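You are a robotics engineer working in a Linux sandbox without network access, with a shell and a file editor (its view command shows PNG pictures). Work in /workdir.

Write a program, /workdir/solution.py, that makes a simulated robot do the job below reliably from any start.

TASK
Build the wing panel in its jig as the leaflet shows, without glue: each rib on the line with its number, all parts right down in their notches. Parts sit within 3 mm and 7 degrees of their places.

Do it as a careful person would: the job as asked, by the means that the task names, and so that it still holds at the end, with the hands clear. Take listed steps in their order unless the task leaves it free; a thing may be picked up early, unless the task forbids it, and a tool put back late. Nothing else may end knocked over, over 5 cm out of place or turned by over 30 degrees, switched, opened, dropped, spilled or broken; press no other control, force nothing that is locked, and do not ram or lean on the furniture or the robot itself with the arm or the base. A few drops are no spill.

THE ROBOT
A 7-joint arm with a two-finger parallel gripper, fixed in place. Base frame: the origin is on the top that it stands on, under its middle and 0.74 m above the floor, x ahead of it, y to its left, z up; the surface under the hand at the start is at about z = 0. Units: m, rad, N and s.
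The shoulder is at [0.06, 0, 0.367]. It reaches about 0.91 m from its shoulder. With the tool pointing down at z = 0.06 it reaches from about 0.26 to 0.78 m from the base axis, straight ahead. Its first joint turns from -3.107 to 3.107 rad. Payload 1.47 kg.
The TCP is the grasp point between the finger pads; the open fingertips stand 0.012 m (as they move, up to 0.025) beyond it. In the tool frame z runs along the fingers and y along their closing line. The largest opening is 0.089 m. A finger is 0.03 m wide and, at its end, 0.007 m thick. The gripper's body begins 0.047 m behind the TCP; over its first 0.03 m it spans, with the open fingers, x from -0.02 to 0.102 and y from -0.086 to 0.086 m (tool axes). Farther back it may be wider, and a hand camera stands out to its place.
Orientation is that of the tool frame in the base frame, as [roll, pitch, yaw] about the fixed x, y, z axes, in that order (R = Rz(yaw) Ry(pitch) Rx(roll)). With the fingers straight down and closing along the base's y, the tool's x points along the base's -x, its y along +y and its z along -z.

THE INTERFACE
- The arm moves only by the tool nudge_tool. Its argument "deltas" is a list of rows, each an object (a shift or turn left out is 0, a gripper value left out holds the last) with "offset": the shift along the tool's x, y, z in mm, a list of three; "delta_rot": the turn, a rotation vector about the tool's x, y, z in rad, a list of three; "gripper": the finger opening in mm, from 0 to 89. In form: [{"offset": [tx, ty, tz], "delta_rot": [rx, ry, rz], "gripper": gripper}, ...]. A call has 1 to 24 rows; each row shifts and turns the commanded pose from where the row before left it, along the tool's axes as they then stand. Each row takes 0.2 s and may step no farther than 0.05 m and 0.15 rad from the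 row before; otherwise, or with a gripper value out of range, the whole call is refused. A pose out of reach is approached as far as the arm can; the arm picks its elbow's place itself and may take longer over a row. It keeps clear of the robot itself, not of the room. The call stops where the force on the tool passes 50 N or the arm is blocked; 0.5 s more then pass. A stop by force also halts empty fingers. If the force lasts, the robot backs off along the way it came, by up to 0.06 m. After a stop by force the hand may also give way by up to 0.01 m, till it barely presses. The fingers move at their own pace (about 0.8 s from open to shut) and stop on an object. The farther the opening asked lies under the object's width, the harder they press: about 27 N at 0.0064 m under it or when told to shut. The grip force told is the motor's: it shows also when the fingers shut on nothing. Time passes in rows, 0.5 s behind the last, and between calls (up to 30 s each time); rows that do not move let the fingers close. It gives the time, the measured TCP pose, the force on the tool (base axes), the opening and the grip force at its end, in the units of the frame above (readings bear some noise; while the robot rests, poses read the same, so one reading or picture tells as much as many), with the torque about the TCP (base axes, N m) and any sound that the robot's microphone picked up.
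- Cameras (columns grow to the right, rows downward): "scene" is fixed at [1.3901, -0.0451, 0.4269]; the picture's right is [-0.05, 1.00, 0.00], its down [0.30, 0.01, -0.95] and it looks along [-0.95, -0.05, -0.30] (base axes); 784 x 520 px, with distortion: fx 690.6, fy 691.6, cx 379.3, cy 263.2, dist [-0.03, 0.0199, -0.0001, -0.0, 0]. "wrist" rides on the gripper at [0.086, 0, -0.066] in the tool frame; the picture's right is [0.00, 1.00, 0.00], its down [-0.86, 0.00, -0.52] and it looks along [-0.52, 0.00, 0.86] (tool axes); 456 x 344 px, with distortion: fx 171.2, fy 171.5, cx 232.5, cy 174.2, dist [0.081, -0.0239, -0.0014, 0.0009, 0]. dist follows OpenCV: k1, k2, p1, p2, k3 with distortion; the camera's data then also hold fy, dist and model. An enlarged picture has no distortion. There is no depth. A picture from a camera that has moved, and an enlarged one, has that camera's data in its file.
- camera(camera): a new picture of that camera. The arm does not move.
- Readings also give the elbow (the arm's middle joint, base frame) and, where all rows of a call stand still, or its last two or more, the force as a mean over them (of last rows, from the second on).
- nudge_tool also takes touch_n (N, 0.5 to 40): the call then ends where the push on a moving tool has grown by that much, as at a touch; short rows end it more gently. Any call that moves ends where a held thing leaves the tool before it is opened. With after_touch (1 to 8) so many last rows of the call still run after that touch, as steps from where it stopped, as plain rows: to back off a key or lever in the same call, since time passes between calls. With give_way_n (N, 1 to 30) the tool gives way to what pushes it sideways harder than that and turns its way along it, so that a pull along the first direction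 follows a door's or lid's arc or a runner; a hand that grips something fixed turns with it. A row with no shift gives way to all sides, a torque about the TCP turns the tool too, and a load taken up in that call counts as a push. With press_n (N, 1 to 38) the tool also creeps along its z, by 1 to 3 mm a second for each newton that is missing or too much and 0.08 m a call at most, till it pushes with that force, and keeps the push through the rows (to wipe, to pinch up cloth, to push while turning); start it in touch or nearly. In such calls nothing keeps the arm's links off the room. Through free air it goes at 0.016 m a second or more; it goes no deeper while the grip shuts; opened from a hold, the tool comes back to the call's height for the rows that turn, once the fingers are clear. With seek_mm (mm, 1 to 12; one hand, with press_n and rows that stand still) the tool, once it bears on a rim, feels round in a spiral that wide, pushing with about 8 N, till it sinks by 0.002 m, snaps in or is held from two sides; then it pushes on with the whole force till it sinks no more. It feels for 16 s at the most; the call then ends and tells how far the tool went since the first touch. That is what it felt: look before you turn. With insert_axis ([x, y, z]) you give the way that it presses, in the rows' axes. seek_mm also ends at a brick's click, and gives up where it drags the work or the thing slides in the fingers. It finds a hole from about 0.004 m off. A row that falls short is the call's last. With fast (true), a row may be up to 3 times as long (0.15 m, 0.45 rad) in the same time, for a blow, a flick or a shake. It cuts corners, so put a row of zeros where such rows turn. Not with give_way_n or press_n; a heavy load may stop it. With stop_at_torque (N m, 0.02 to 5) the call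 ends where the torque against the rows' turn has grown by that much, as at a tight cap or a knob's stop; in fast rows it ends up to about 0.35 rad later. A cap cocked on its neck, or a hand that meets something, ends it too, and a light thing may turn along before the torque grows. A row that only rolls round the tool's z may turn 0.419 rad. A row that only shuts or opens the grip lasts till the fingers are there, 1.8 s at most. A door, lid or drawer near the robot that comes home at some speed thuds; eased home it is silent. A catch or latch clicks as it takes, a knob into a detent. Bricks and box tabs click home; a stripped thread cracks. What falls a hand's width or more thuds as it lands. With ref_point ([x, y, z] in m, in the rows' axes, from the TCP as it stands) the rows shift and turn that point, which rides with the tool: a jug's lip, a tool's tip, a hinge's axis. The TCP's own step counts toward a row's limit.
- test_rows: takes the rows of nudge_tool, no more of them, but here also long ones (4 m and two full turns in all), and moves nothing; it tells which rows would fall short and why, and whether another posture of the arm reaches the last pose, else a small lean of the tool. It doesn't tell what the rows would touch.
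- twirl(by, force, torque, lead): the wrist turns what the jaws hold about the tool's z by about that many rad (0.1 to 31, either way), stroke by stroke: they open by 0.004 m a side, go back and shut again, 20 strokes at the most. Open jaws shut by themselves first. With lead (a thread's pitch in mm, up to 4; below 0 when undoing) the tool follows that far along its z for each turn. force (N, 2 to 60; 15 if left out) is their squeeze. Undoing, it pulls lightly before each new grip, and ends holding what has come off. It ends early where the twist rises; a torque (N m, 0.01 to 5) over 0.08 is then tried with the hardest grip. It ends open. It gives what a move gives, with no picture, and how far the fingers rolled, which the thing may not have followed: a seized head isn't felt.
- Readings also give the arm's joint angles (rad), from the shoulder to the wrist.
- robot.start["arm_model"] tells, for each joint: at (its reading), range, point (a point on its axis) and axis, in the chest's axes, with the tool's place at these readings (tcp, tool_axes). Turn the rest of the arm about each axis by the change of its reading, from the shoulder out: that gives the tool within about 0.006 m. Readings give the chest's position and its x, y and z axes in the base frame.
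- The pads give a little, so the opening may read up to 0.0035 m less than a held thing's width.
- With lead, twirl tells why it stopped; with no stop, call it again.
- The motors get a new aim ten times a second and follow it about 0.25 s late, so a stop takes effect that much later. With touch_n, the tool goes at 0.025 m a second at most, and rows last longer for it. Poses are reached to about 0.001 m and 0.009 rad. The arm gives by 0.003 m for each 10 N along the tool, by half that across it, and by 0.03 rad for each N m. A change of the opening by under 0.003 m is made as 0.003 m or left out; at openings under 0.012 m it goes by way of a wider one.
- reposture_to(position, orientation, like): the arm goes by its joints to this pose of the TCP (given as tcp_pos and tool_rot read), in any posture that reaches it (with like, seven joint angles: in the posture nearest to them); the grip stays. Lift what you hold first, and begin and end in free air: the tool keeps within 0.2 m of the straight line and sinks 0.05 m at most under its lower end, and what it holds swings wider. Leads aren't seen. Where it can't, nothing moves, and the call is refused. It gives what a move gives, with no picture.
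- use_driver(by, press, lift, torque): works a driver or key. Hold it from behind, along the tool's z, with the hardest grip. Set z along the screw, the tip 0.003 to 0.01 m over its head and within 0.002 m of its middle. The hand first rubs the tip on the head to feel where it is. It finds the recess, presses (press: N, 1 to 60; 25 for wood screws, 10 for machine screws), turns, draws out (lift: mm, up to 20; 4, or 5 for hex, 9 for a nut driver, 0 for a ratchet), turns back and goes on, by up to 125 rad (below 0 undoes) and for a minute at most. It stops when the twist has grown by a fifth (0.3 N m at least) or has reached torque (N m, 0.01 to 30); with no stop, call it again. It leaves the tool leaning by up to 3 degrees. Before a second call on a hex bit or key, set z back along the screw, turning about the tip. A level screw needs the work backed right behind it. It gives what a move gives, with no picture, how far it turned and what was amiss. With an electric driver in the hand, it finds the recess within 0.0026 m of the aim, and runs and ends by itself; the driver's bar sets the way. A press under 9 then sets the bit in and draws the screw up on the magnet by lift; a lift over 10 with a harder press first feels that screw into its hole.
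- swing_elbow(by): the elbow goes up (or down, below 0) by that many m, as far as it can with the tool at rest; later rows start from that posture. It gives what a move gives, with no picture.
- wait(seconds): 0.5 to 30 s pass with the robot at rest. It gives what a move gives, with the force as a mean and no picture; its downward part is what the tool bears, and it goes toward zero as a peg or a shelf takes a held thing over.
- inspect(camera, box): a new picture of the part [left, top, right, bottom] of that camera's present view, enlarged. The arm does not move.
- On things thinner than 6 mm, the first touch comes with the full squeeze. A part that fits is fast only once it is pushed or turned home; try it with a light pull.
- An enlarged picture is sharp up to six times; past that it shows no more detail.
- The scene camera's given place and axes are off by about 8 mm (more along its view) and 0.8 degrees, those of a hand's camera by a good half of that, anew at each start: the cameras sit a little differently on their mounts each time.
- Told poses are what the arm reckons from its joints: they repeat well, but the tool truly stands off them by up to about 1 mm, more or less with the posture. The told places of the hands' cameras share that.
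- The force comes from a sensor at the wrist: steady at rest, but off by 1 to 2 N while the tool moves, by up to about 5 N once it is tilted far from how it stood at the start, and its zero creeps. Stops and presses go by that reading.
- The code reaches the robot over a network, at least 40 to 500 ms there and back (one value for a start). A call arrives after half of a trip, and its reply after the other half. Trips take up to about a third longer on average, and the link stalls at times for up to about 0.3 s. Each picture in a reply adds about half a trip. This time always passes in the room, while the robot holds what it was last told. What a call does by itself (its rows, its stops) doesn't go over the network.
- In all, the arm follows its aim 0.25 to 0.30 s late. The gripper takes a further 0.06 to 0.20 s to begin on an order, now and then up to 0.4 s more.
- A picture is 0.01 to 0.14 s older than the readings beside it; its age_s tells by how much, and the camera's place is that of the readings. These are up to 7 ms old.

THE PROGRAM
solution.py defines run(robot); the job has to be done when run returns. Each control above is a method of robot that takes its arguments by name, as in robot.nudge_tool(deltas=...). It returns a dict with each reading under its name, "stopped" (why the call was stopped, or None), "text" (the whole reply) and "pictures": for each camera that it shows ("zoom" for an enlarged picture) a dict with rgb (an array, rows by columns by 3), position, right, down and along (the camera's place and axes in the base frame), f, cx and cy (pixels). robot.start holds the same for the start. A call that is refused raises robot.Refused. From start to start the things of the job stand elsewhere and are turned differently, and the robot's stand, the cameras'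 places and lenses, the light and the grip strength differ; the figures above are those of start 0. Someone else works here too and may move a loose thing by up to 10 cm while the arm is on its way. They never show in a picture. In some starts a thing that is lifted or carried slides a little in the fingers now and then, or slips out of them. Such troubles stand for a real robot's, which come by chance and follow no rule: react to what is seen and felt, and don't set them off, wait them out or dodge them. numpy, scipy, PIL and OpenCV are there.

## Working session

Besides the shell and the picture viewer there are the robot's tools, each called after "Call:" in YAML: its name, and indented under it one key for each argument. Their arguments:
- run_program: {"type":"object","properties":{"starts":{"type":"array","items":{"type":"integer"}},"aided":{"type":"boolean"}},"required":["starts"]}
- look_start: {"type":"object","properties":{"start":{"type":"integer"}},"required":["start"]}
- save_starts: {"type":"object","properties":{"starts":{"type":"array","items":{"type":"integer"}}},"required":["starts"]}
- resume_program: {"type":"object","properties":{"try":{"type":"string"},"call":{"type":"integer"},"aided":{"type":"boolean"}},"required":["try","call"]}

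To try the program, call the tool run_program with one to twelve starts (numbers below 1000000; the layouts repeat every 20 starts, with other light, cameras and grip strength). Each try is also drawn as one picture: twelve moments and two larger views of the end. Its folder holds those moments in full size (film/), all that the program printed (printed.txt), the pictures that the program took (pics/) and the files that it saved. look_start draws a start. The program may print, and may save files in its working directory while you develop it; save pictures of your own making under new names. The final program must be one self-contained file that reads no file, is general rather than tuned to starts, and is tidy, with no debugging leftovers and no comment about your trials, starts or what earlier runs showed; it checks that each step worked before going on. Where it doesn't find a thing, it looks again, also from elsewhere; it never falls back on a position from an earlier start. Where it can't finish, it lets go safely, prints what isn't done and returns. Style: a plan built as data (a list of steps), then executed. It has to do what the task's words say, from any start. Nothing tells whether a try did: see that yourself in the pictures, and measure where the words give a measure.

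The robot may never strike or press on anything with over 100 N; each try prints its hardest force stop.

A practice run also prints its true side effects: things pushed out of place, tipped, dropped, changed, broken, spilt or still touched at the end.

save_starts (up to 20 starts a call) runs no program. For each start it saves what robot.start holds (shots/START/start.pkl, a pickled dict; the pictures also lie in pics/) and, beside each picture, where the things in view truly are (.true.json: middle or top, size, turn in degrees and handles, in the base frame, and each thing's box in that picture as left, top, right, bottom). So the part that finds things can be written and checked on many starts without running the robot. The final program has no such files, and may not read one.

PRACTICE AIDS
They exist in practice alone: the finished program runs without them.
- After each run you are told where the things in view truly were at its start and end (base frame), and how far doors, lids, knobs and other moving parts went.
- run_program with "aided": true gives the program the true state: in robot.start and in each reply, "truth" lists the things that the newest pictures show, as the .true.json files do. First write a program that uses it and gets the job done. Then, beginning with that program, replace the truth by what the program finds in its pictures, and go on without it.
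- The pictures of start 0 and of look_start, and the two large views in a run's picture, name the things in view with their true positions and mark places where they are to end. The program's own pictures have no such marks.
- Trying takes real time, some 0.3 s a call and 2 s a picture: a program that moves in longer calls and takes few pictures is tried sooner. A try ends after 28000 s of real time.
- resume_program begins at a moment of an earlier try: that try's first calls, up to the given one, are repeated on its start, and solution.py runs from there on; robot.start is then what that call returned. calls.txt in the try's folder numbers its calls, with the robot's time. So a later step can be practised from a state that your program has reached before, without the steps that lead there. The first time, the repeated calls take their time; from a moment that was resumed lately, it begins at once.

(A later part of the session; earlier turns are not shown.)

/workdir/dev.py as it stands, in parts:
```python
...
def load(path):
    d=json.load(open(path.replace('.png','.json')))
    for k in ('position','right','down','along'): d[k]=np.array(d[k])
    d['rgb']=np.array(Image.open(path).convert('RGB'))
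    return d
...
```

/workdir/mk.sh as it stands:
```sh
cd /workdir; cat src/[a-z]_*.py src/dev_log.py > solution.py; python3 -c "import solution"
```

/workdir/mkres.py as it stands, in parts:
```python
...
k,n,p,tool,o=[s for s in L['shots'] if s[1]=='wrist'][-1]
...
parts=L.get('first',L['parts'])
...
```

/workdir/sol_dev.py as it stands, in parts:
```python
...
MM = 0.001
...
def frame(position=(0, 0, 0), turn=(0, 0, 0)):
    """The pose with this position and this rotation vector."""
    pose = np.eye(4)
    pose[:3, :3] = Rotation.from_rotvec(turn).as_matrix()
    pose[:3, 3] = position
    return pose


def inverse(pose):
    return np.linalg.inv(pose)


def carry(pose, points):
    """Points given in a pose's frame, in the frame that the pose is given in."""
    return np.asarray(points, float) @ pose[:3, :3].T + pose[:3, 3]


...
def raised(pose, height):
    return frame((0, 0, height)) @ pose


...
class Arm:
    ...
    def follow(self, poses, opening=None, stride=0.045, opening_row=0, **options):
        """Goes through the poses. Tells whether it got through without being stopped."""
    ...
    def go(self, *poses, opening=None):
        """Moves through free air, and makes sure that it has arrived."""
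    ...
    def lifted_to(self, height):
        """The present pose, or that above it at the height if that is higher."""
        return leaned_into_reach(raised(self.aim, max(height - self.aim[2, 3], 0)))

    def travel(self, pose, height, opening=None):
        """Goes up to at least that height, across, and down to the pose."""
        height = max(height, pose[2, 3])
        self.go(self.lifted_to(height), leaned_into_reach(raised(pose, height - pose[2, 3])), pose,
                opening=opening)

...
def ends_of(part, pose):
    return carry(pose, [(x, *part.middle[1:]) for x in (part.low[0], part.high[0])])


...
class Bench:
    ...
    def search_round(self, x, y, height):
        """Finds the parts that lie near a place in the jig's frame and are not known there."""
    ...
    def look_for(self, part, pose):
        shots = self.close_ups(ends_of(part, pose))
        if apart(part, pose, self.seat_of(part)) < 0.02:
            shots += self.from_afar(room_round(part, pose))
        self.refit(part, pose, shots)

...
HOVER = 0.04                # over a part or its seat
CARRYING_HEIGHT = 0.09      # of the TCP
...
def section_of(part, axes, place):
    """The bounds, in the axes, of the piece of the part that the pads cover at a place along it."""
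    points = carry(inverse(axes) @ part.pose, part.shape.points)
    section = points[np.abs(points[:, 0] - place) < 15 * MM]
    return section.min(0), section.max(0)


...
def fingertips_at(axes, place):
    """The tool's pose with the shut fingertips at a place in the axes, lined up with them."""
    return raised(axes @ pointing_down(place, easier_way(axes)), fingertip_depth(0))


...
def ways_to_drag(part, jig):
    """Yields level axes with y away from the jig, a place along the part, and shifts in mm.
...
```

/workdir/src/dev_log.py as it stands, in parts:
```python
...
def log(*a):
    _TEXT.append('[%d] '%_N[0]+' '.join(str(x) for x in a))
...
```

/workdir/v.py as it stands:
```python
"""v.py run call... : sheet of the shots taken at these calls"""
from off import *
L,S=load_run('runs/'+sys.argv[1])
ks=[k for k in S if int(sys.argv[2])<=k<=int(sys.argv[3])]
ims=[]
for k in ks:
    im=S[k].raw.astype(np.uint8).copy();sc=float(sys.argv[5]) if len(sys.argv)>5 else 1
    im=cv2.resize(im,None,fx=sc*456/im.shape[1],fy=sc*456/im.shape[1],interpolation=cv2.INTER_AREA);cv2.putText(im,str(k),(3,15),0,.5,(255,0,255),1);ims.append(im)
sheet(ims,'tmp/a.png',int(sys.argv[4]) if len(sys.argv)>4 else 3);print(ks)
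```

View /workdir/tmp/a.png

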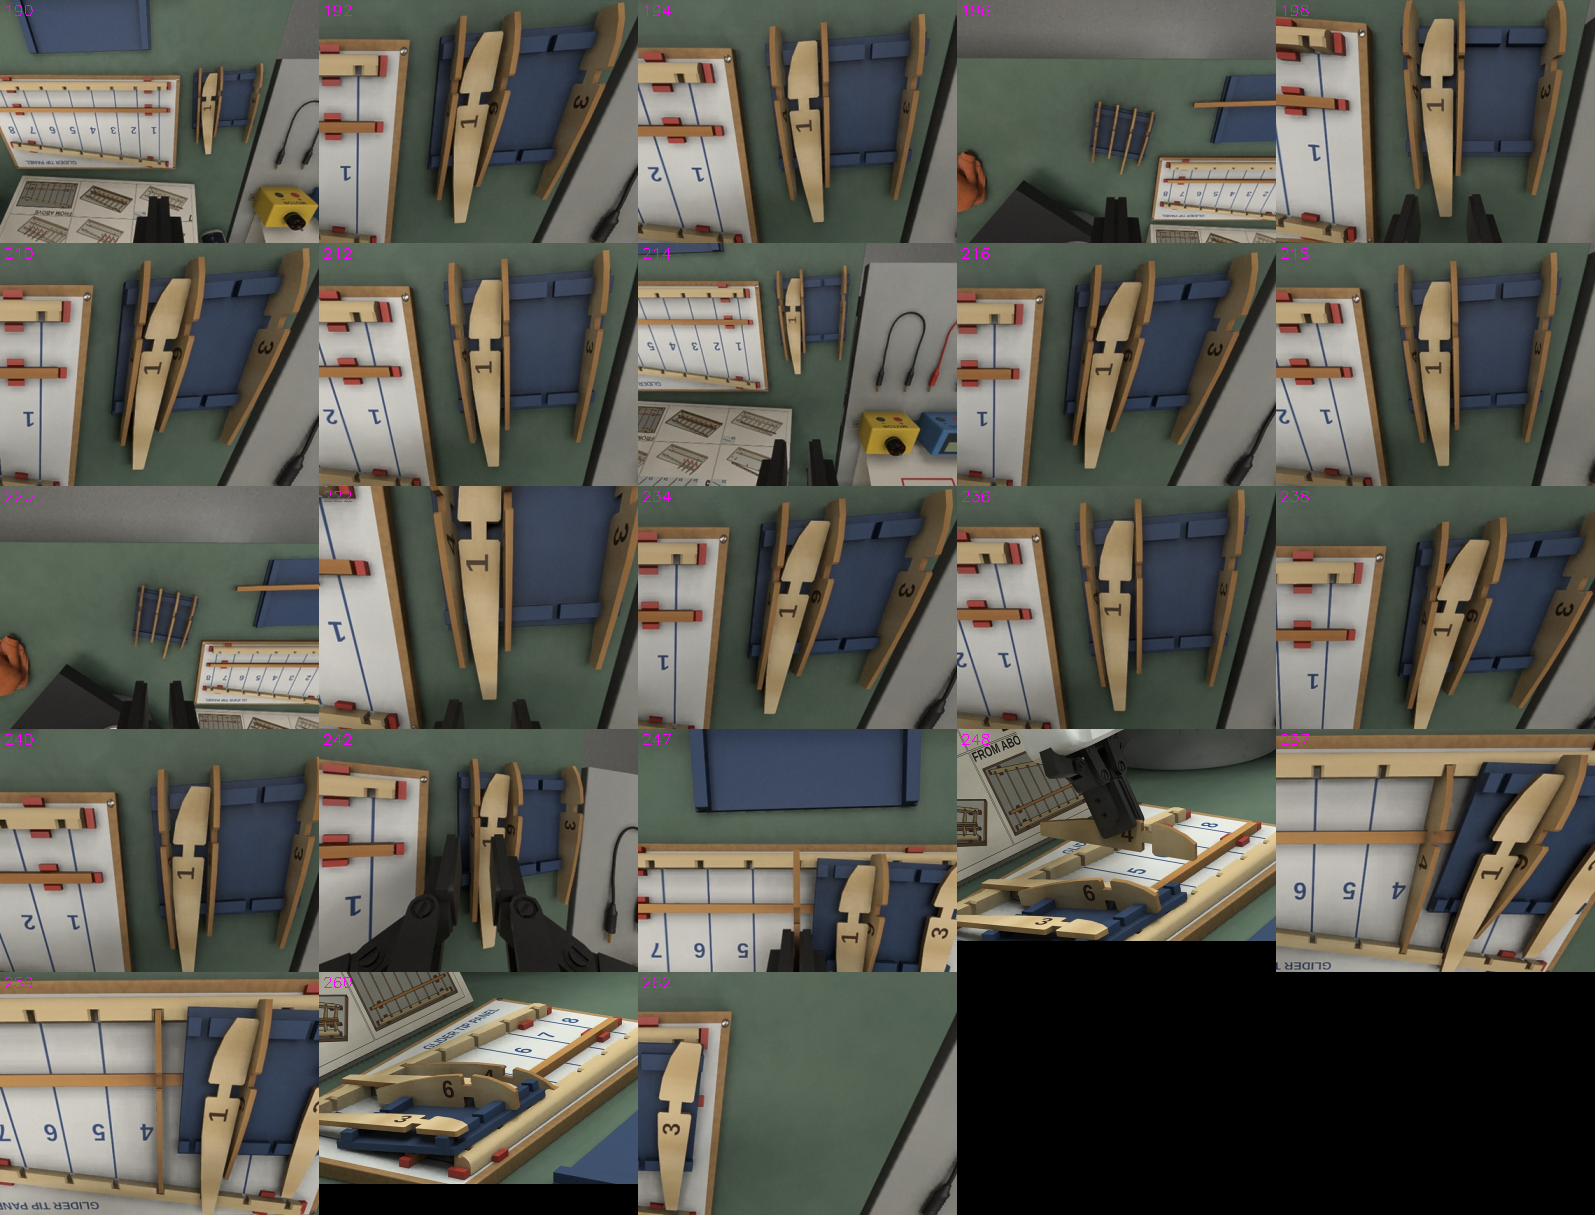

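```bash
cd /workdir && grep -h "  grasp \[" runs/044_*/log.txt runs/032_*/log.txt runs/018_*/log.txt | sed 's/.*\[ *\(.*\)\]/\1/' | awk '{print $3, $4}' | sort | uniq -c | sort -k1 -n -r | head -30; python3 - <<'E'
import pickle,numpy as np
np.set_printoptions(suppress=True,linewidth=200,precision=3)
L=pickle.load(open('runs/044_start39/log.pkl','rb'));J=np.linalg.inv(L['jig'])
for e in L['elb']:
    if 240<e[0]<251 or 182<e[0]<188: print(e[0],(J@np.r_[e[1:4],1])[:3],np.array(e[14:17]),e[17])
E
sed -n '/\[41[0-9]\]/,/\[58[0-9]\]/p' runs/044_start40/log.txt | grep -v "|\|misfit" | cut -c1-120 | head -90
```

```text
    212 0. 0.
     61 -0.15 0.
     39 -0.45 0.
     32 -0.3 0.
      6 0.3 0.
      4 0.3 -0.2
      3 0.45 -0.02
      3 0.3 -0.04
      2 0.3 -0.14
      2 0.15 -0.2
      2 0.15 -0.18
      2 0.15 -0.04
      1 0.45 0.
      1 0.45 -0.28
      1 0.45 -0.22
      1 0.45 -0.16
      1 0.3 -0.18
      1 0.3 -0.02
      1 0.15 0.
      1 0.15 -0.22
      1 0.15 -0.06
      1 0. -0.18
      1 -0.45 0.02
184 [-0.291 -0.012  0.026] [-0.3  0.   0.6] 0.0179
185 [-0.291 -0.012  0.025] [-0.4  0.1  0.4] 0.004
186 [-0.291 -0.012  0.066] [0.  0.3 0.5] 0.004
187 [-0.149  0.02   0.076] [-0.2 -0.2  0.6] 0.0
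241 [-0.201  0.005  0.067] [-0.1  0.6  0.4] 0.0179
243 [-0.216  0.003  0.03 ] [-0.6  0.5 -0.1] 0.0179
244 [-0.216  0.002  0.031] [-1.   1.4  3.4] 0.0045
245 [-0.201  0.004  0.068] [-0.7  0.5 -1.1] 0.004
246 [-0.021  0.031  0.078] [-0.5  0.  -0.1] 0.004
249 [-0.021  0.031  0.078] [-0.4  0.3 -0.2] 0.004
250 [-0.021  0.031  0.039] [-0.6  0.6 -0.1] 0.004
[411]   identify [0.434 0.102 0.018] rib 5 0.9
[411]   roll 0 [ 180. -162.    0.]
[411]   grasp [-0.025  0.     0.     0.   ]
[413]   hover 1.0 [ 0.1 -0.3  0.1  0.   0.1  0.4]
[415]   shut 0.0041 [ 0.3  0.5 -0.1 -1.1  1.  -7.9] [0.1 0.1 0.9]
[417]     ~ nudge_tool stopped in row 9: the held thing left the tool; the commanded pose is now the measured one []
[417] TROUBLE stopped in row 9: the held thing left the tool; the commanded pose is now the measured one
[418] rib 5
[424]   identify [0.405 0.01  0.018] rib 5 0.91
[424]   roll -90 [137. -76. -10.]
[424]   drag -0.07678797085439942 [(0, 30, 0), (0, 20, 0)]
[426]     ~ nudge_tool stopped in row 1: the force on the tool changed by as much as was asked; the commanded pose now l
[428]     ~ nudge_tool stopped in row 3: the force on the tool changed by as much as was asked; the commanded pose now l
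[435]   identify [0.404 0.014 0.018] rib 5 0.94
[435]   roll -90 [137. -78. -10.]
[435]   drag -0.07678791221546946 [(0, 30, 0), (0, 20, 0)]
[437]     ~ nudge_tool stopped in row 1: the force on the tool changed by as much as was asked; the commanded pose now l
[438]     ~ nudge_tool stopped in row 5: the force on the tool passed its limit at 50 N (the readings are from after the
[448]   identify [0.405 0.015 0.018] rib 5 0.93
[448]   roll -90 [138. -78. -10.]
[448]   drag -0.0767879932459283 [(0, 30, 0), (0, 20, 0)]
[450]     ~ nudge_tool stopped in row 1: the force on the tool changed by as much as was asked; the commanded pose now l
[452]     ~ nudge_tool stopped in row 3: the force on the tool changed by as much as was asked; the commanded pose now l
[459]   identify [0.404 0.015 0.018] rib 5 0.94
[459]   roll -90 [139. -79. -10.]
[459]   any grasp 0.002 [-0.082  0.     0.45   0.   ]
[463]   hover 0.94 [-0.3 -0.4  0.5  0.   0.1  2.7]
[465]   ease [ 0.4 -0.6  1.3] [-0.1  0.7  0.5]
[466]   ease [ 0.  -0.7 -0.6] [-0.2  0.7  0.3]
[467]   ease [ 0.1 -0.1 -1.2] [-0.1  0.7  4. ]
[470]   shut 0.0 [ 0.1  0.1 -0.3 -0.4  2.   1.7] [ 0.2 -0.4  1. ]
[472] TROUBLE the fingers did not close on the rib 5
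[473] rib 5
[479]   refit rib 5 [0.86 0.99] [ 2.7  0.2  3.5 -2.6 41.3  0.5]
[479]   roll -90 [135. -83. -10.]
[479]   drag -0.07678798034206177 [(0, 30, 0), (0, 20, 0)]
[481]     ~ nudge_tool stopped in row 1: the force on the tool changed by as much as was asked; the commanded pose now l
[483]     ~ nudge_tool stopped in row 3: the force on the tool changed by as much as was asked; the commanded pose now l
[490]   identify [0.41  0.016 0.018] rib 5 0.94
[490]   roll -90 [135. -83. -10.]
[490]   any grasp 0.0 [-0.077  0.     0.3    0.   ]
[494]   hover 0.98 [ 0.4 -0.2  0.1  0.   0.1  1.8]
[496]   ease [0.2 0.6 0.7] [ 0.1 -0.1  0.2]
[497]   ease [ 0.6  0.5 -0.5] [ 0.3 -0.1  0.2]
[498]   ease [ 0.9  0.7 -0.8] [-0.7 -0.6  5.7]
[501]   shut 0.0048 [ 1.  -1.  -5.1 -2.8  0.  -9. ] [-7.5 -2.8 22.5]
[502]     ~ nudge_tool stopped in row 1: the force on the tool passed its limit at 50 N (the readings are from after the
[502] TROUBLE stopped in row 1: the force on the tool passed its limit at 50 N (the readings are from after the stop); t
[503] rib 5
[511]   identify [0.414 0.02  0.018] rib 5 0.94
[511]   roll -90 [134. -89. -10.]
[511]   any grasp 0.0 [-0.057  0.     0.45   0.   ]
[515]   hover 0.98 [-0.2 -0.3  0.5  0.  -0.   2.4]
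[517]   ease [ 0.  -0.   1.1] [-0.1 -0.1 -0.1]
[518]   ease [ 0.  -0.1 -0.7] [-0.3 -0.2  0.5]
[519]   ease [ 0.1 -0.  -0.9] [-0.7 -0.2  6.2]
[522]   shut 0.0168 [ 0.5  0.  -1.1  5.2 -1.   0.9] [-0.2  0.4  3.2]
[523]     ~ nudge_tool stopped in row 3: the held thing left the tool; the commanded pose is now the measured one []
[523] TROUBLE stopped in row 3: the held thing left the tool; the commanded pose is now the measured one
[524] rib 5
[532]   identify [0.414 0.018 0.018] rib 5 0.93
[532]   roll -90 [133. -87. -10.]
[532]   any grasp 0.0 [-0.047  0.     0.3    0.   ]
[536]   hover 0.98 [-0.  -0.2 -0.6 -0.   0.  -0.7]
[538]   ease [-0.4  0.   1.8] [ 0.3  0.  -0.1]
[539]   ease [ 0.3 -0.1 -0.8] [0.7 0.  0.3]
[540]   ease [ 0.3 -0.1 -1. ] [-0.9 -0.8  6.5]
[543]   shut 0.0 [ 0.8  0.3 -3.6 -1.4 -7.  -0.6] [-3.2 -1.3 10.9]
[545] TROUBLE the fingers did not close on the rib 5
[546] rib 5
[552]   refit rib 5 [0.2  0.07] [  3.9   9.8   1.5 -11.4 -52.3  14.8]
[558]   identify [0.424 0.022 0.018] rib 5 0.92
[558]   roll -90 [129. -98. -10.]
[562]   hover 0.92 [-0.2  0.3 -0.2 -0.   0.1  2.4]
[564]   ease [-0.   0.4  1.3] [ 0.  -0.3  0. ]
[565]   ease [-0.1  0.3 -0.7] [-0.2 -0.2  0. ]
[566]   ease [ 0.4  0.5 -1. ] [-1.3 -0.1  4.9]
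[569]   shut 0.0248 [-0.4 -0.3 -1.3  1.6  5.  -3. ] [-1.8 -0.7  3.8]
[574]   tipped 101.0 0.0041
[577]   ease [-1.2 -0.2  0.6] [-0.5 -0.2 -0.2]
[578]   ease [-1.  -0.2  0.2] [-1.2 -0.6  3.2]
[592]   identify [0.433 0.103 0.018] rib 5 0.94
[592]   roll 0 [ 181. -160.    1.]
[592]   grasp [-0.025  0.     0.     0.   ]
[594]   hover 1.0 [ 0.2  0.3 -0.2 -0.1  0.1 -0.2]
[596]   shut 0.0041 [-0.1 -0.3  0.2  5.8 -2.5  2.3] [-0.3 -0.1  0.5]
[600]   in hand 0.73 0 0 [ 0.5  0.  -0.4  0.  -1.4 -0. ]
[602]     ~ nudge_tool stopped in row 14: the force on the tool changed by as much as was asked; the commanded pose now 
[602]   ease [ 0.6 -0.1 11.4] [-0.3  0.1 -0.1]
[603]   ease [ 0.3 -0.1  9.5] [-0.4  0.1  0. ]
```

```bash
cd /workdir && python3 v.py 044_start40 420 560 6 0.6; python3 - <<'E'
import pickle,numpy as np
np.set_printoptions(suppress=True,linewidth=200,precision=3)
L=pickle.load(open('runs/044_start40/log.pkl','rb'));J=np.linalg.inv(L['jig'])
for e in L['elb']:
    if 424<e[0]<430 or 435<e[0]<442 or 497<e[0]<504: print(e[0],(J@np.r_[e[1:4],1])[:3],np.array(e[14:17]),e[17],e[18])
E
grep -B4 "  grasp \[.* -0.[12][0-9 ]*\]$" runs/044_*/log.txt runs/032_*/log.txt runs/018_*/log.txt | grep "roll\|  grasp" | cut -c1-90 | tail -30
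```

```text
[420, 422, 424, 431, 433, 435, 442, 444, 448, 455, 457, 459, 461, 463, 477, 479, 486, 488, 490, 492, 494, 507, 509, 511, 513, 515, 528, 530, 532, 534, 536, 550, 552, 554, 556, 558, 560]
425 [ 0.189 -0.075  0.056] [ 0.  -0.2  1.2] 0.0 608.4
426 [ 0.188 -0.074  0.016] [ 0.4 -0.4  1.3] 0.0 611.0
427 [ 0.189 -0.075  0.016] [-0.6 -0.8  4.3] 0.0 613.2
428 [ 0.189 -0.078  0.016] [ 0.  -0.6  2.2] 0.0 614.4
429 [ 0.189 -0.078  0.076] [0.2 0.  1. ] 0.0 615.4
436 [ 0.19  -0.078  0.057] [ 0.1 -0.2  1. ] 0.0 642.7
437 [ 0.19  -0.077  0.016] [-0.4 -0.5  0.9] 0.0 645.3
438 [ 0.19  -0.077  0.016] [-0.1 -0.1  1.6] 0.0 646.7
439 [ 0.189 -0.097  0.016] [-0.3 -0.1  0.8] 0.0 650.1
440 [ 0.189 -0.097  0.078] [-0.5 -0.3  0.6] 0.0 651.1
441 [ 0.188 -0.11   0.305] [0.1 0.  0.8] 0.0 655.7
498 [ 0.192 -0.086  0.016] [-0.8 -0.6  6.4] 0.032 783.5
499 [ 0.192 -0.085  0.016] [ 0.2 -1.1  4.2] 0.032 784.3
500 [ 0.193 -0.085  0.016] [-0.1 -0.1  1.4] 0.032 785.1
501 [ 0.193 -0.085  0.021] [-7.5 -2.8 22.5] 0.0048 786.3
502 [ 0.193 -0.085  0.019] [ 0.9 -0.7  2.3] 0.0 786.9
503 [ 0.194 -0.085  0.147] [ 0.5 -0.3  0.7] 0.0 788.4
runs/044_start37/log.txt-[207]   roll 0 [-326.    4.    7.]
runs/044_start37/log.txt:[207]   grasp [-0.025  0.     0.3   -0.2  ]
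runs/044_start38/log.txt-[218]   roll 0 [-325.   10.    7.]
runs/044_start38/log.txt:[218]   grasp [-0.025  0.     0.3   -0.18 ]
runs/044_start39/log.txt-[236]   roll -91 [-238.   16.    4.]
runs/044_start39/log.txt:[236]   grasp [-0.025  0.     0.45  -0.28 ]
runs/044_start39/log.txt-[240]   roll -9 [-223.   -2.    7.]
runs/044_start39/log.txt:[240]   grasp [-0.025  0.     0.45  -0.22 ]
runs/044_start43/log.txt-[206]   roll 0 [-322.   20.    7.]
runs/044_start43/log.txt:[206]   grasp [-0.025  0.     0.15  -0.2  ]
runs/044_start44/log.txt-[205]   roll 0 [-319.   44.    7.]
runs/044_start44/log.txt:[205]   grasp [-0.025  0.     0.3   -0.14 ]
runs/032_start28/log.txt-[213]   roll 0 [-321.    4.    7.]
runs/032_start28/log.txt:[213]   grasp [-0.025  0.     0.15  -0.18 ]
runs/032_start30/log.txt-[209]   roll 0 [-326.    2.    7.]
runs/032_start30/log.txt:[209]   grasp [-0.025  0.     0.3   -0.2  ]
runs/032_start31/log.txt-[211]   roll 0 [-326.    3.    5.]
runs/032_start31/log.txt:[211]   grasp [-0.025  0.     0.3   -0.2  ]
runs/032_start33/log.txt-[215]   roll 0 [-328.    3.    7.]
runs/032_start33/log.txt:[215]   grasp [-0.025  0.     0.15  -0.22 ]
runs/032_start35/log.txt-[225]   roll 0 [-325.   71.    7.]
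runs/032_start35/log.txt:[225]   grasp [-0.025  0.     0.    -0.18 ]
runs/018_start17/log.txt:[192]   grasp [-0.025  0.     0.15  -0.2  ]
runs/018_start18/log.txt:[215]   grasp [-0.025  0.     0.45  -0.16 ]
runs/018_start23/log.txt:[280]   grasp [-0.025  0.     0.15  -0.18 ]
runs/018_start24/log.txt:[195]   grasp [-0.025  0.     0.3   -0.14 ]
runs/018_start27/log.txt:[205]   grasp [-0.025  0.     0.3   -0.2  ]
```

View /workdir/tmp/a.png

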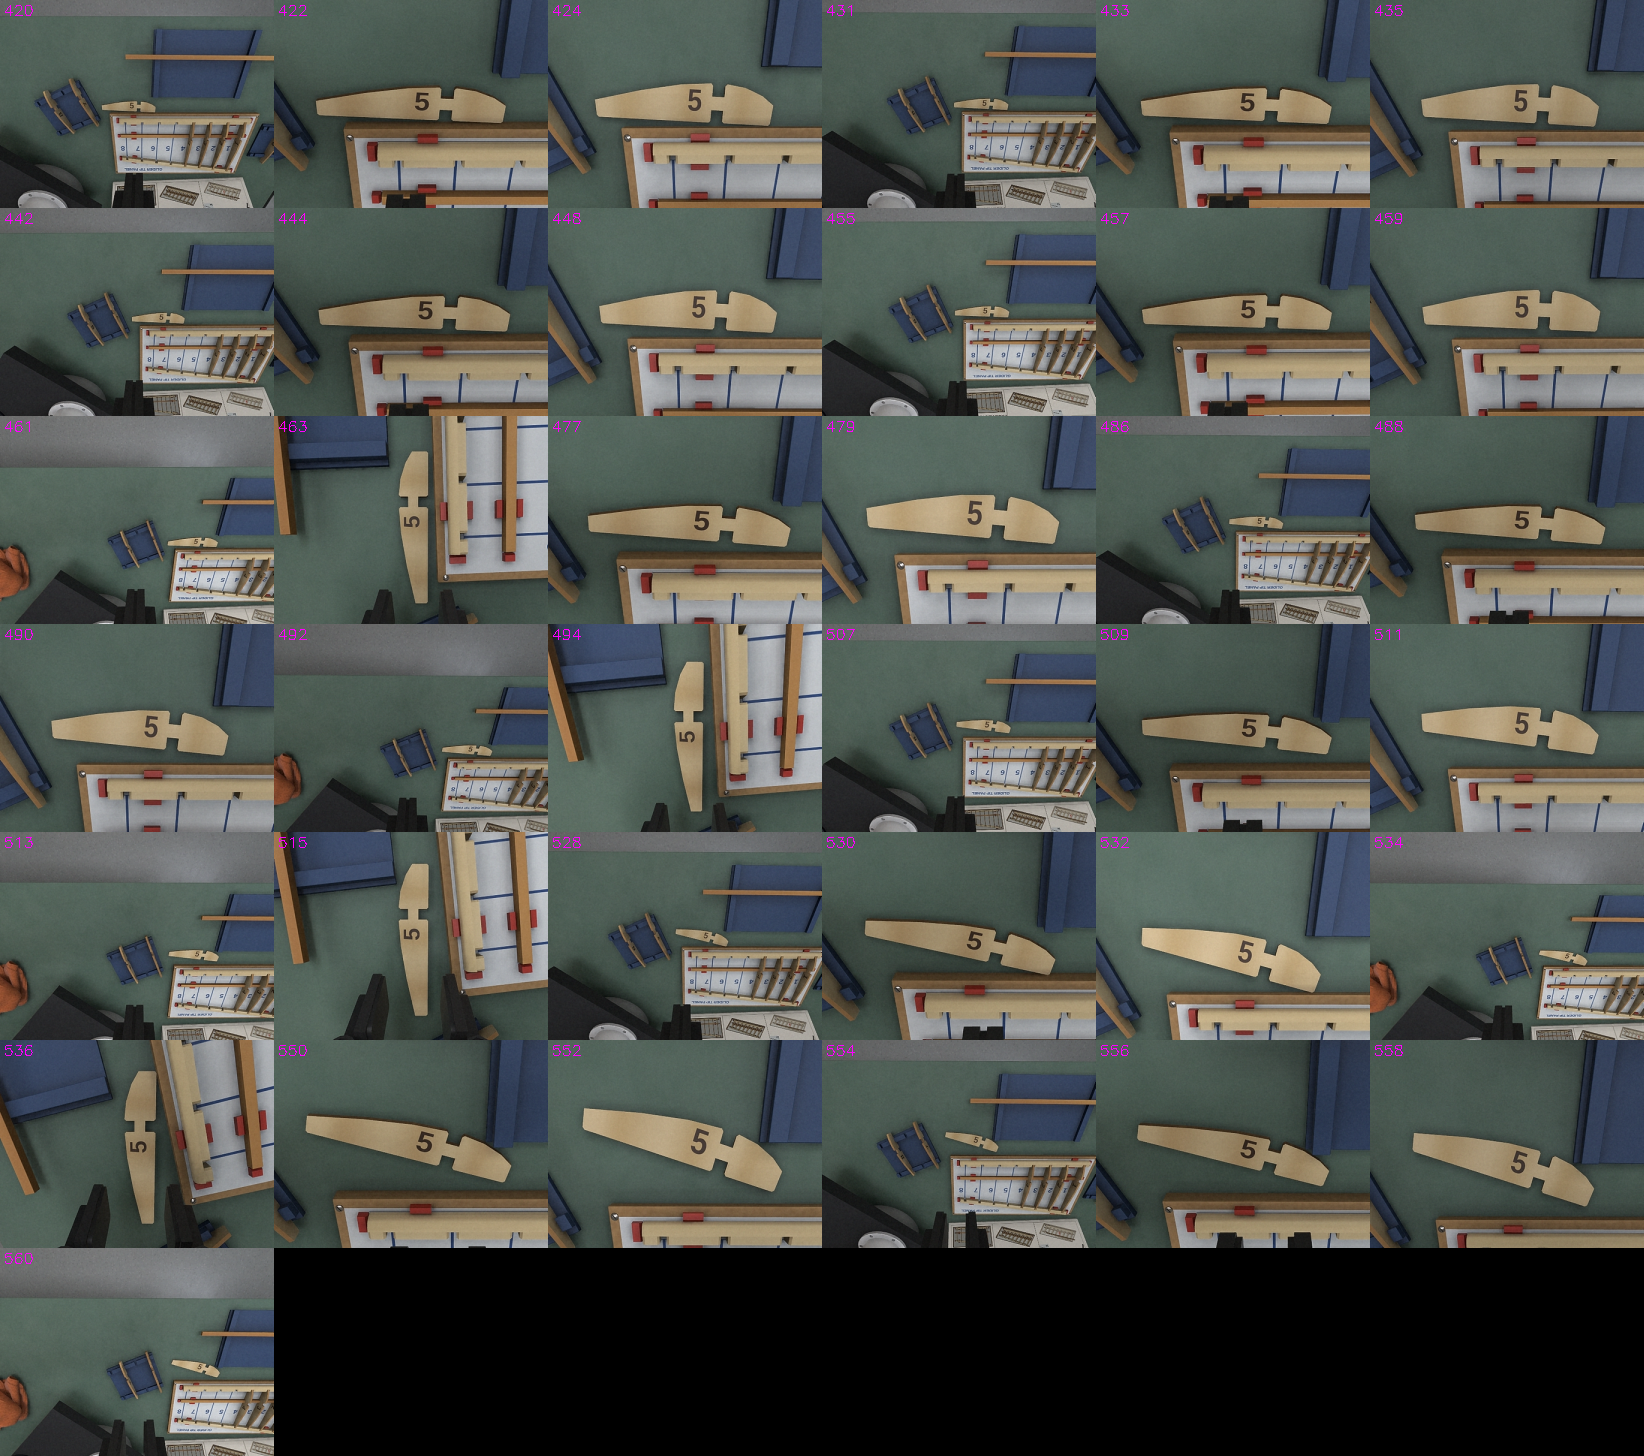

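```bash
cd /workdir && python3 - <<'E'
import glob,re
rows=[]
for f in sorted(glob.glob('runs/0[2-4]*_start*/log.txt')):
    L=open(f).read().split('\n');cur=None;roll=None
    for i,l in enumerate(L):
        t=l.partition(' ')[2].strip()
        if re.fullmatch(r'rib \d|leading edge|trailing edge|lower spar|top spar',t): cur=t
        if t.startswith('roll'): roll=t
        if t.startswith('any grasp') and cur and cur.startswith('rib'):
            out='?'
            for m in L[i+1:i+25]:
                if 'TROUBLE' in m: out='X '+m.split('TROUBLE')[1][5:30];break
                if 'refit' in m or 'identify' in m: out='ok';break
            r=re.findall(r'-?\d+\.?\d*',roll);o=re.findall(r'-?\d+\.?\d*',t)
            rows.append((int(float(r[3])),abs(float(o[3])),r[0],o[0],o[1],o[4],out,f[5:16]))
for r in sorted(rows): print(*r)
E
cat > tmp/pre.py <<'E'
def prelude(b):
    a=b.arm;part=b.parts[7];J=b.bench.jig
    def where():
        part.pose=None;part.left_at=carry(J,(.137,-.08,0));b.bench.search_round(.137,-.076,.26) if not hasattr(b,'last') else b.bench.look_for(part,b.last)
        if part.pose is None: b.bench.search_round(.137,-.076,.26)
        b.last=part.pose;log('WHERE',np.round(carry(inverse(J),ends_of(part,part.pose))[:,:2].ravel()/MM))
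    where()
    for opening,pitch,force,way in ((0,0,1.5,1),(.006,0,1.5,-1),(0,.15,1.5,1),(.006,0,3,-1),(0,.15,3,1)):
        axes,place,_=next(ways_to_drag(part,J));low,high=section_of(part,axes,place*.7)
        t=fingertips_at(axes,(place*.7,(low[1]+high[1])/2,high[2]))
        t=raised(t@frame((0,0,.025),(0,pitch,0))@frame((0,0,-.025)),.015*np.sin(pitch))
        a.travel(raised(t,HOVER),CARRYING_HEIGHT,opening=opening);a.go(raised(t,.002));a.follow([a.aim]*3);idle=a.force
        log('TRY',opening,pitch,force,a.opening)
        for _ in range(14):
            a.follow([raised(a.aim,-.0003)])
            if (a.force-idle)[2]>force: break
        log(' down',np.round((a.at-t)[2,3]/MM,1),np.round(a.force-idle,1))
        for _ in range(3):
            a.follow([frame(axes[:3,1]*.006*way)@a.aim],stride=.0021,touch_n=10);log('  ',np.round(carry(inverse(axes),a.at[:3,3])/MM,1),np.round(a.force-idle,1))
        a.follow([a.lifted_to(CARRYING_HEIGHT)]);where()
    raise SystemError
E
python3 mkres.py runs/044_start40 7 2 tmp/pre.py && python3 -c "import solution"
```

```text
-10 0.0 -90 0.0 -0.053 0. X fingers met something on  042_start11
-10 0.0 -90 0.0 0.027 0. ok 043_start11
-10 0.0 -91 0.0 0.027 0. X fingers met something on  043_start11
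-10 0.15 -90 0.002 -0.078 0.2 X fingers met something on  040_start11
-10 0.3 -89 0.0 -0.004 0. ok 037_start14
-10 0.3 -90 0.0 -0.047 0. X fingers did not close on  044_start40
-10 0.3 -90 0.0 -0.077 0. X ped in row 1: the force o 044_start40
-10 0.3 -90 0.002 -0.083 0.2 X fingers met something on  040_start11
-10 0.45 -90 0.0 -0.057 0. X ped in row 3: the held th 044_start40
-10 0.45 -90 0.0 -0.068 0. X fingers did not close on  042_start11
-10 0.45 -90 0.002 -0.082 0. X fingers did not close on  044_start40
-10 0.45 -91 0.0 -0.083 0. X ped in row 3: the held th 042_start11
-10 0.45 -91 0.0 0.032 -0.08 X fingers did not close on  043_start11
-9 0.15 -90 0.0 -0.023 0. ok 040_start11
-2 0.0 -53 0.014 -0.023 0. X fingers did not close on  037_start11
1 0.45 0 0.0 -0.099 0.12 ok 037_start2/
2 0.45 -90 0.0 -0.015 0. ok 037_start2/
2 0.45 90 0.0 -0.018 0. ok 037_start14
2 0.45 91 0.0 -0.082 0. ok 044_start40
3 0.0 89 0.0 -0.009 0. X fingers met something on  037_start14
3 0.0 91 0.0 -0.094 0. ok 037_start11
3 0.3 -91 0.0 -0.09 0. X fingers did not close on  044_start39
3 0.45 -90 0.0 -0.002 0. ok 037_start2/
3 0.45 -90 0.0 -0.065 0. ok 036_start13
3 0.45 -90 0.01 -0.054 0.2 X fingers did not close on  036_start2/
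3 0.45 90 0.0 -0.084 0. X fingers did not close on  037_start11
4 0.0 89 0.0 0.006 0. ok 037_start14
4 0.15 -91 0.0 -0.105 0. X fingers did not close on  044_start39
4 0.15 89 0.0 -0.004 0. X fingers met something on  037_start14
4 0.3 90 0.0 -0.068 0. X fingers did not close on  037_start11
4 0.45 90 0.0 -0.09 0. ok 036_start14
4 0.45 90 0.0 0.016 0. X fingers did not close on  037_start14
9 0.3 91 0.0 -0.035 0. ok 037_start14
```

Call:
resume_program:
  try: "044_start40"
  call: 418

```text
start 40: the program ran to its end; ended at 731 s after 118 calls; force stops 0; side effects: none; picture: runs/045_start40/film.png
truly, at the start (base frame, m): leading edge middle [0.612, -0.006, 0.019], turned 135.0 degrees; trailing edge middle [0.536, -0.082, 0.018], turned 135.0 degrees; spruce spar middle [0.587, -0.031, 0.016], turned 135.0 degrees; spruce spar middle [0.561, -0.056, 0.016], turned 135.0 degrees; wing rib middle [0.616, -0.375, 0.019], turned 132.0 degrees; wing rib middle [0.296, 0.086, 0.019], turned 157.0 degrees; wing rib middle [0.643, -0.396, 0.019], turned 132.0 degrees; wing rib middle [0.577, -0.318, 0.019], turned 132.0 degrees; wing rib middle [0.237, 0.121, 0.019], turned 157.0 degrees; wing rib middle [0.604, -0.339, 0.019], turned 132.0 degrees; wing rib middle [0.333, 0.087, 0.019], turned 157.0 degrees; wing rib middle [0.272, 0.116, 0.019], turned 157.0 degrees; leaflet middle [0.272, -0.338, 0.133], turned 138.0 degrees; glue bottle middle [0.403, -0.615, 0.088], turned 155.0 degrees
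truly, at the end (base frame, m): leading edge middle [0.476, -0.111, 0.019], turned 135.0 degrees; trailing edge middle [0.379, -0.208, 0.018], turned 127.0 degrees; spruce spar middle [0.587, -0.031, 0.016], turned 135.0 degrees; spruce spar middle [0.446, -0.141, 0.016], turned 135.0 degrees; wing rib middle [0.524, -0.271, 0.025], turned 135.0 degrees; wing rib middle [0.497, -0.239, 0.025], turned 135.0 degrees; wing rib middle [0.469, -0.208, 0.025], turned 135.0 degrees; wing rib middle [0.442, -0.175, 0.025], turned 135.0 degrees; wing rib middle [0.403, 0.009, 0.002], turned -114.0 degrees; wing rib middle [0.604, -0.34, 0.019], turned 132.0 degrees; wing rib middle [0.335, 0.086, 0.019], turned 157.0 degrees; wing rib middle [0.273, 0.116, 0.019], turned 157.0 degrees; rib holder middle [0.288, 0.107, 0.007], turned 157.0 degrees; stick rest middle [0.574, -0.044, 0.006], turned 135.0 degrees; leaflet middle [0.272, -0.338, 0.133], turned 138.0 degrees; rib holder middle [0.618, -0.35, 0.007], turned 132.0 degrees
EXC SystemError()
```

```bash
cd /workdir && grep -v "ease\||\|refit" runs/045_start40/log.txt | cut -c1-110 | head -60
```

```text
[7]   identify [0.404 0.01  0.018] rib 5 0.91
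[7] WHERE [203. -79.  71. -73.]
[10] TRY 0 0 1.5 0.0
[20]  down -0.2 [-0.6 -0.1  2.8]
[21]    [-52.9  16.7  26.2] [-1.2 -1.5  3.1]
[22]    [-53.1  22.5  26.2] [-1.5 -1.   3.5]
[23]    [-52.9  29.8  25.9] [-0.4  0.6  2.4]
[34]   identify [0.414 0.02  0.018] rib 5 0.92
[34] WHERE [202. -94.  70. -87.]
[37] TRY 0.006 0 1.5 0.006
[44]  down -0.1 [-0.1  0.4  2. ]
[45]    [-53.1   5.1  26.3] [0.3 0.3 0.5]
[46]    [-53.2  -1.2  26.5] [0.2 0.1 0.2]
[47]    [-53.7  -7.4  26.5] [0.2 0.1 1.1]
[58]   identify [0.409 0.015 0.018] rib 5 0.93
[58] WHERE [202. -85.  71. -79.]
[61] TRY 0 0.15 1.5 0.0
[69]  down -0.3 [-0.1 -0.2  2.2]
[70]     ~ nudge_tool stopped in row 2: the force on the tool changed by as much as was asked; the commanded p
[70]    [-56.6  11.4  28.2] [0.1 0.1 0.4]
[71]     ~ nudge_tool stopped in row 3: the force on the tool changed by as much as was asked; the commanded p
[71]    [-56.6  12.4  28.3] [0.2 0.2 0.3]
[72]    [-56.6  17.6  28.2] [-2.  -1.3  5.4]
[77] WHERE [202. -86.  71. -80.]
[80] TRY 0.006 0 3 0.006
[87]  down 0.1 [-1.   0.3  3.3]
[88]    [-53.    6.   26.5] [0.9 1.3 2.7]
[89]    [-53.4   0.6  26.6] [1.7 1.9 1.9]
[90]    [-53.5  -2.6  26.7] [ 5.5  6.2 -0.5]
[101]   identify [0.404 0.009 0.018] rib 5 0.93
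[101] WHERE [202. -77.  71. -74.]
[104] TRY 0 0.15 3 0.0
[110]  down -0.3 [-0.9 -0.3  4.4]
[111]     ~ nudge_tool stopped in row 1: the force on the tool changed by as much as was asked; the commanded 
[111]    [-57.7  11.2  28. ] [0.1 0.1 0.3]
[112]    [-57.4  16.8  27.9] [-0.9 -0.4  1.8]
[113]    [-56.8  23.7  28.1] [ 0.  -0.1 -0.2]
[118] WHERE [202. -77.  71. -76.]
[118] Traceback (most recent call last):
  File "solution.py", line 1729, in run
    try: _run(_Robot(robot))
         ~~~~^^^^^^^^^^^^^^^
  File "solution.py", line 1771, in _run
    prelude(b)
    ~~~~~~~^^^
  File "solution.py", line 1760, in prelude
    raise SystemError
SystemError
```

```bash
cd /workdir && python3 - <<'E'
import pickle,glob,re,numpy as np
np.set_printoptions(suppress=True,linewidth=200,precision=2)
D=[]
for d in sorted(glob.glob('runs/044_start*')+glob.glob('runs/032_start*')+glob.glob('runs/037_start*')+glob.glob('runs/018_start*')):
    L=pickle.load(open(d+'/log.pkl','rb'));E={e[0]:e for e in L['elb']}
    if len(L['elb'][0])<19: continue
    hov=None
    for l in open(d+'/log.txt'):
        m=re.match(r'\[(\d+)\]\s+(hover|shut) (\S+)',l)
        if not m: continue
        n=int(m[1])
        if m[2]=='hover': hov=n-1
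        elif hov in E and n+1 in E and E[n+1][17]>.0015:
            D.append((E[n+1][16]-E[hov][16],float(m[3]),d,n))
D.sort();print(len(D));print(*[(round(a,1),*b) for a,*b in D[:12]],sep='\n');z=np.array([d[0] for d in D]);print(z.mean(),z.std())
E
```

```text
454
(-1.5, 0.0045, 'runs/044_start39', 244)
(-1.1, 0.004, 'runs/018_start16', 221)
(-0.9, 0.0, 'runs/044_start39', 229)
(-0.8, 0.004, 'runs/018_start26', 269)
(-0.8, 0.004, 'runs/032_start29', 292)
(-0.8, 0.004, 'runs/032_start31', 317)
(-0.8, 0.004, 'runs/044_start42', 158)
(-0.8, 0.0079, 'runs/032_start34', 647)
(-0.8, 0.0081, 'runs/032_start31', 93)
(-0.8, 0.0128, 'runs/018_start25', 131)
(-0.8, 0.0128, 'runs/018_start26', 134)
(-0.8, 0.0128, 'runs/044_start40', 169)
-0.18568281938325998 0.36182643125787367
```

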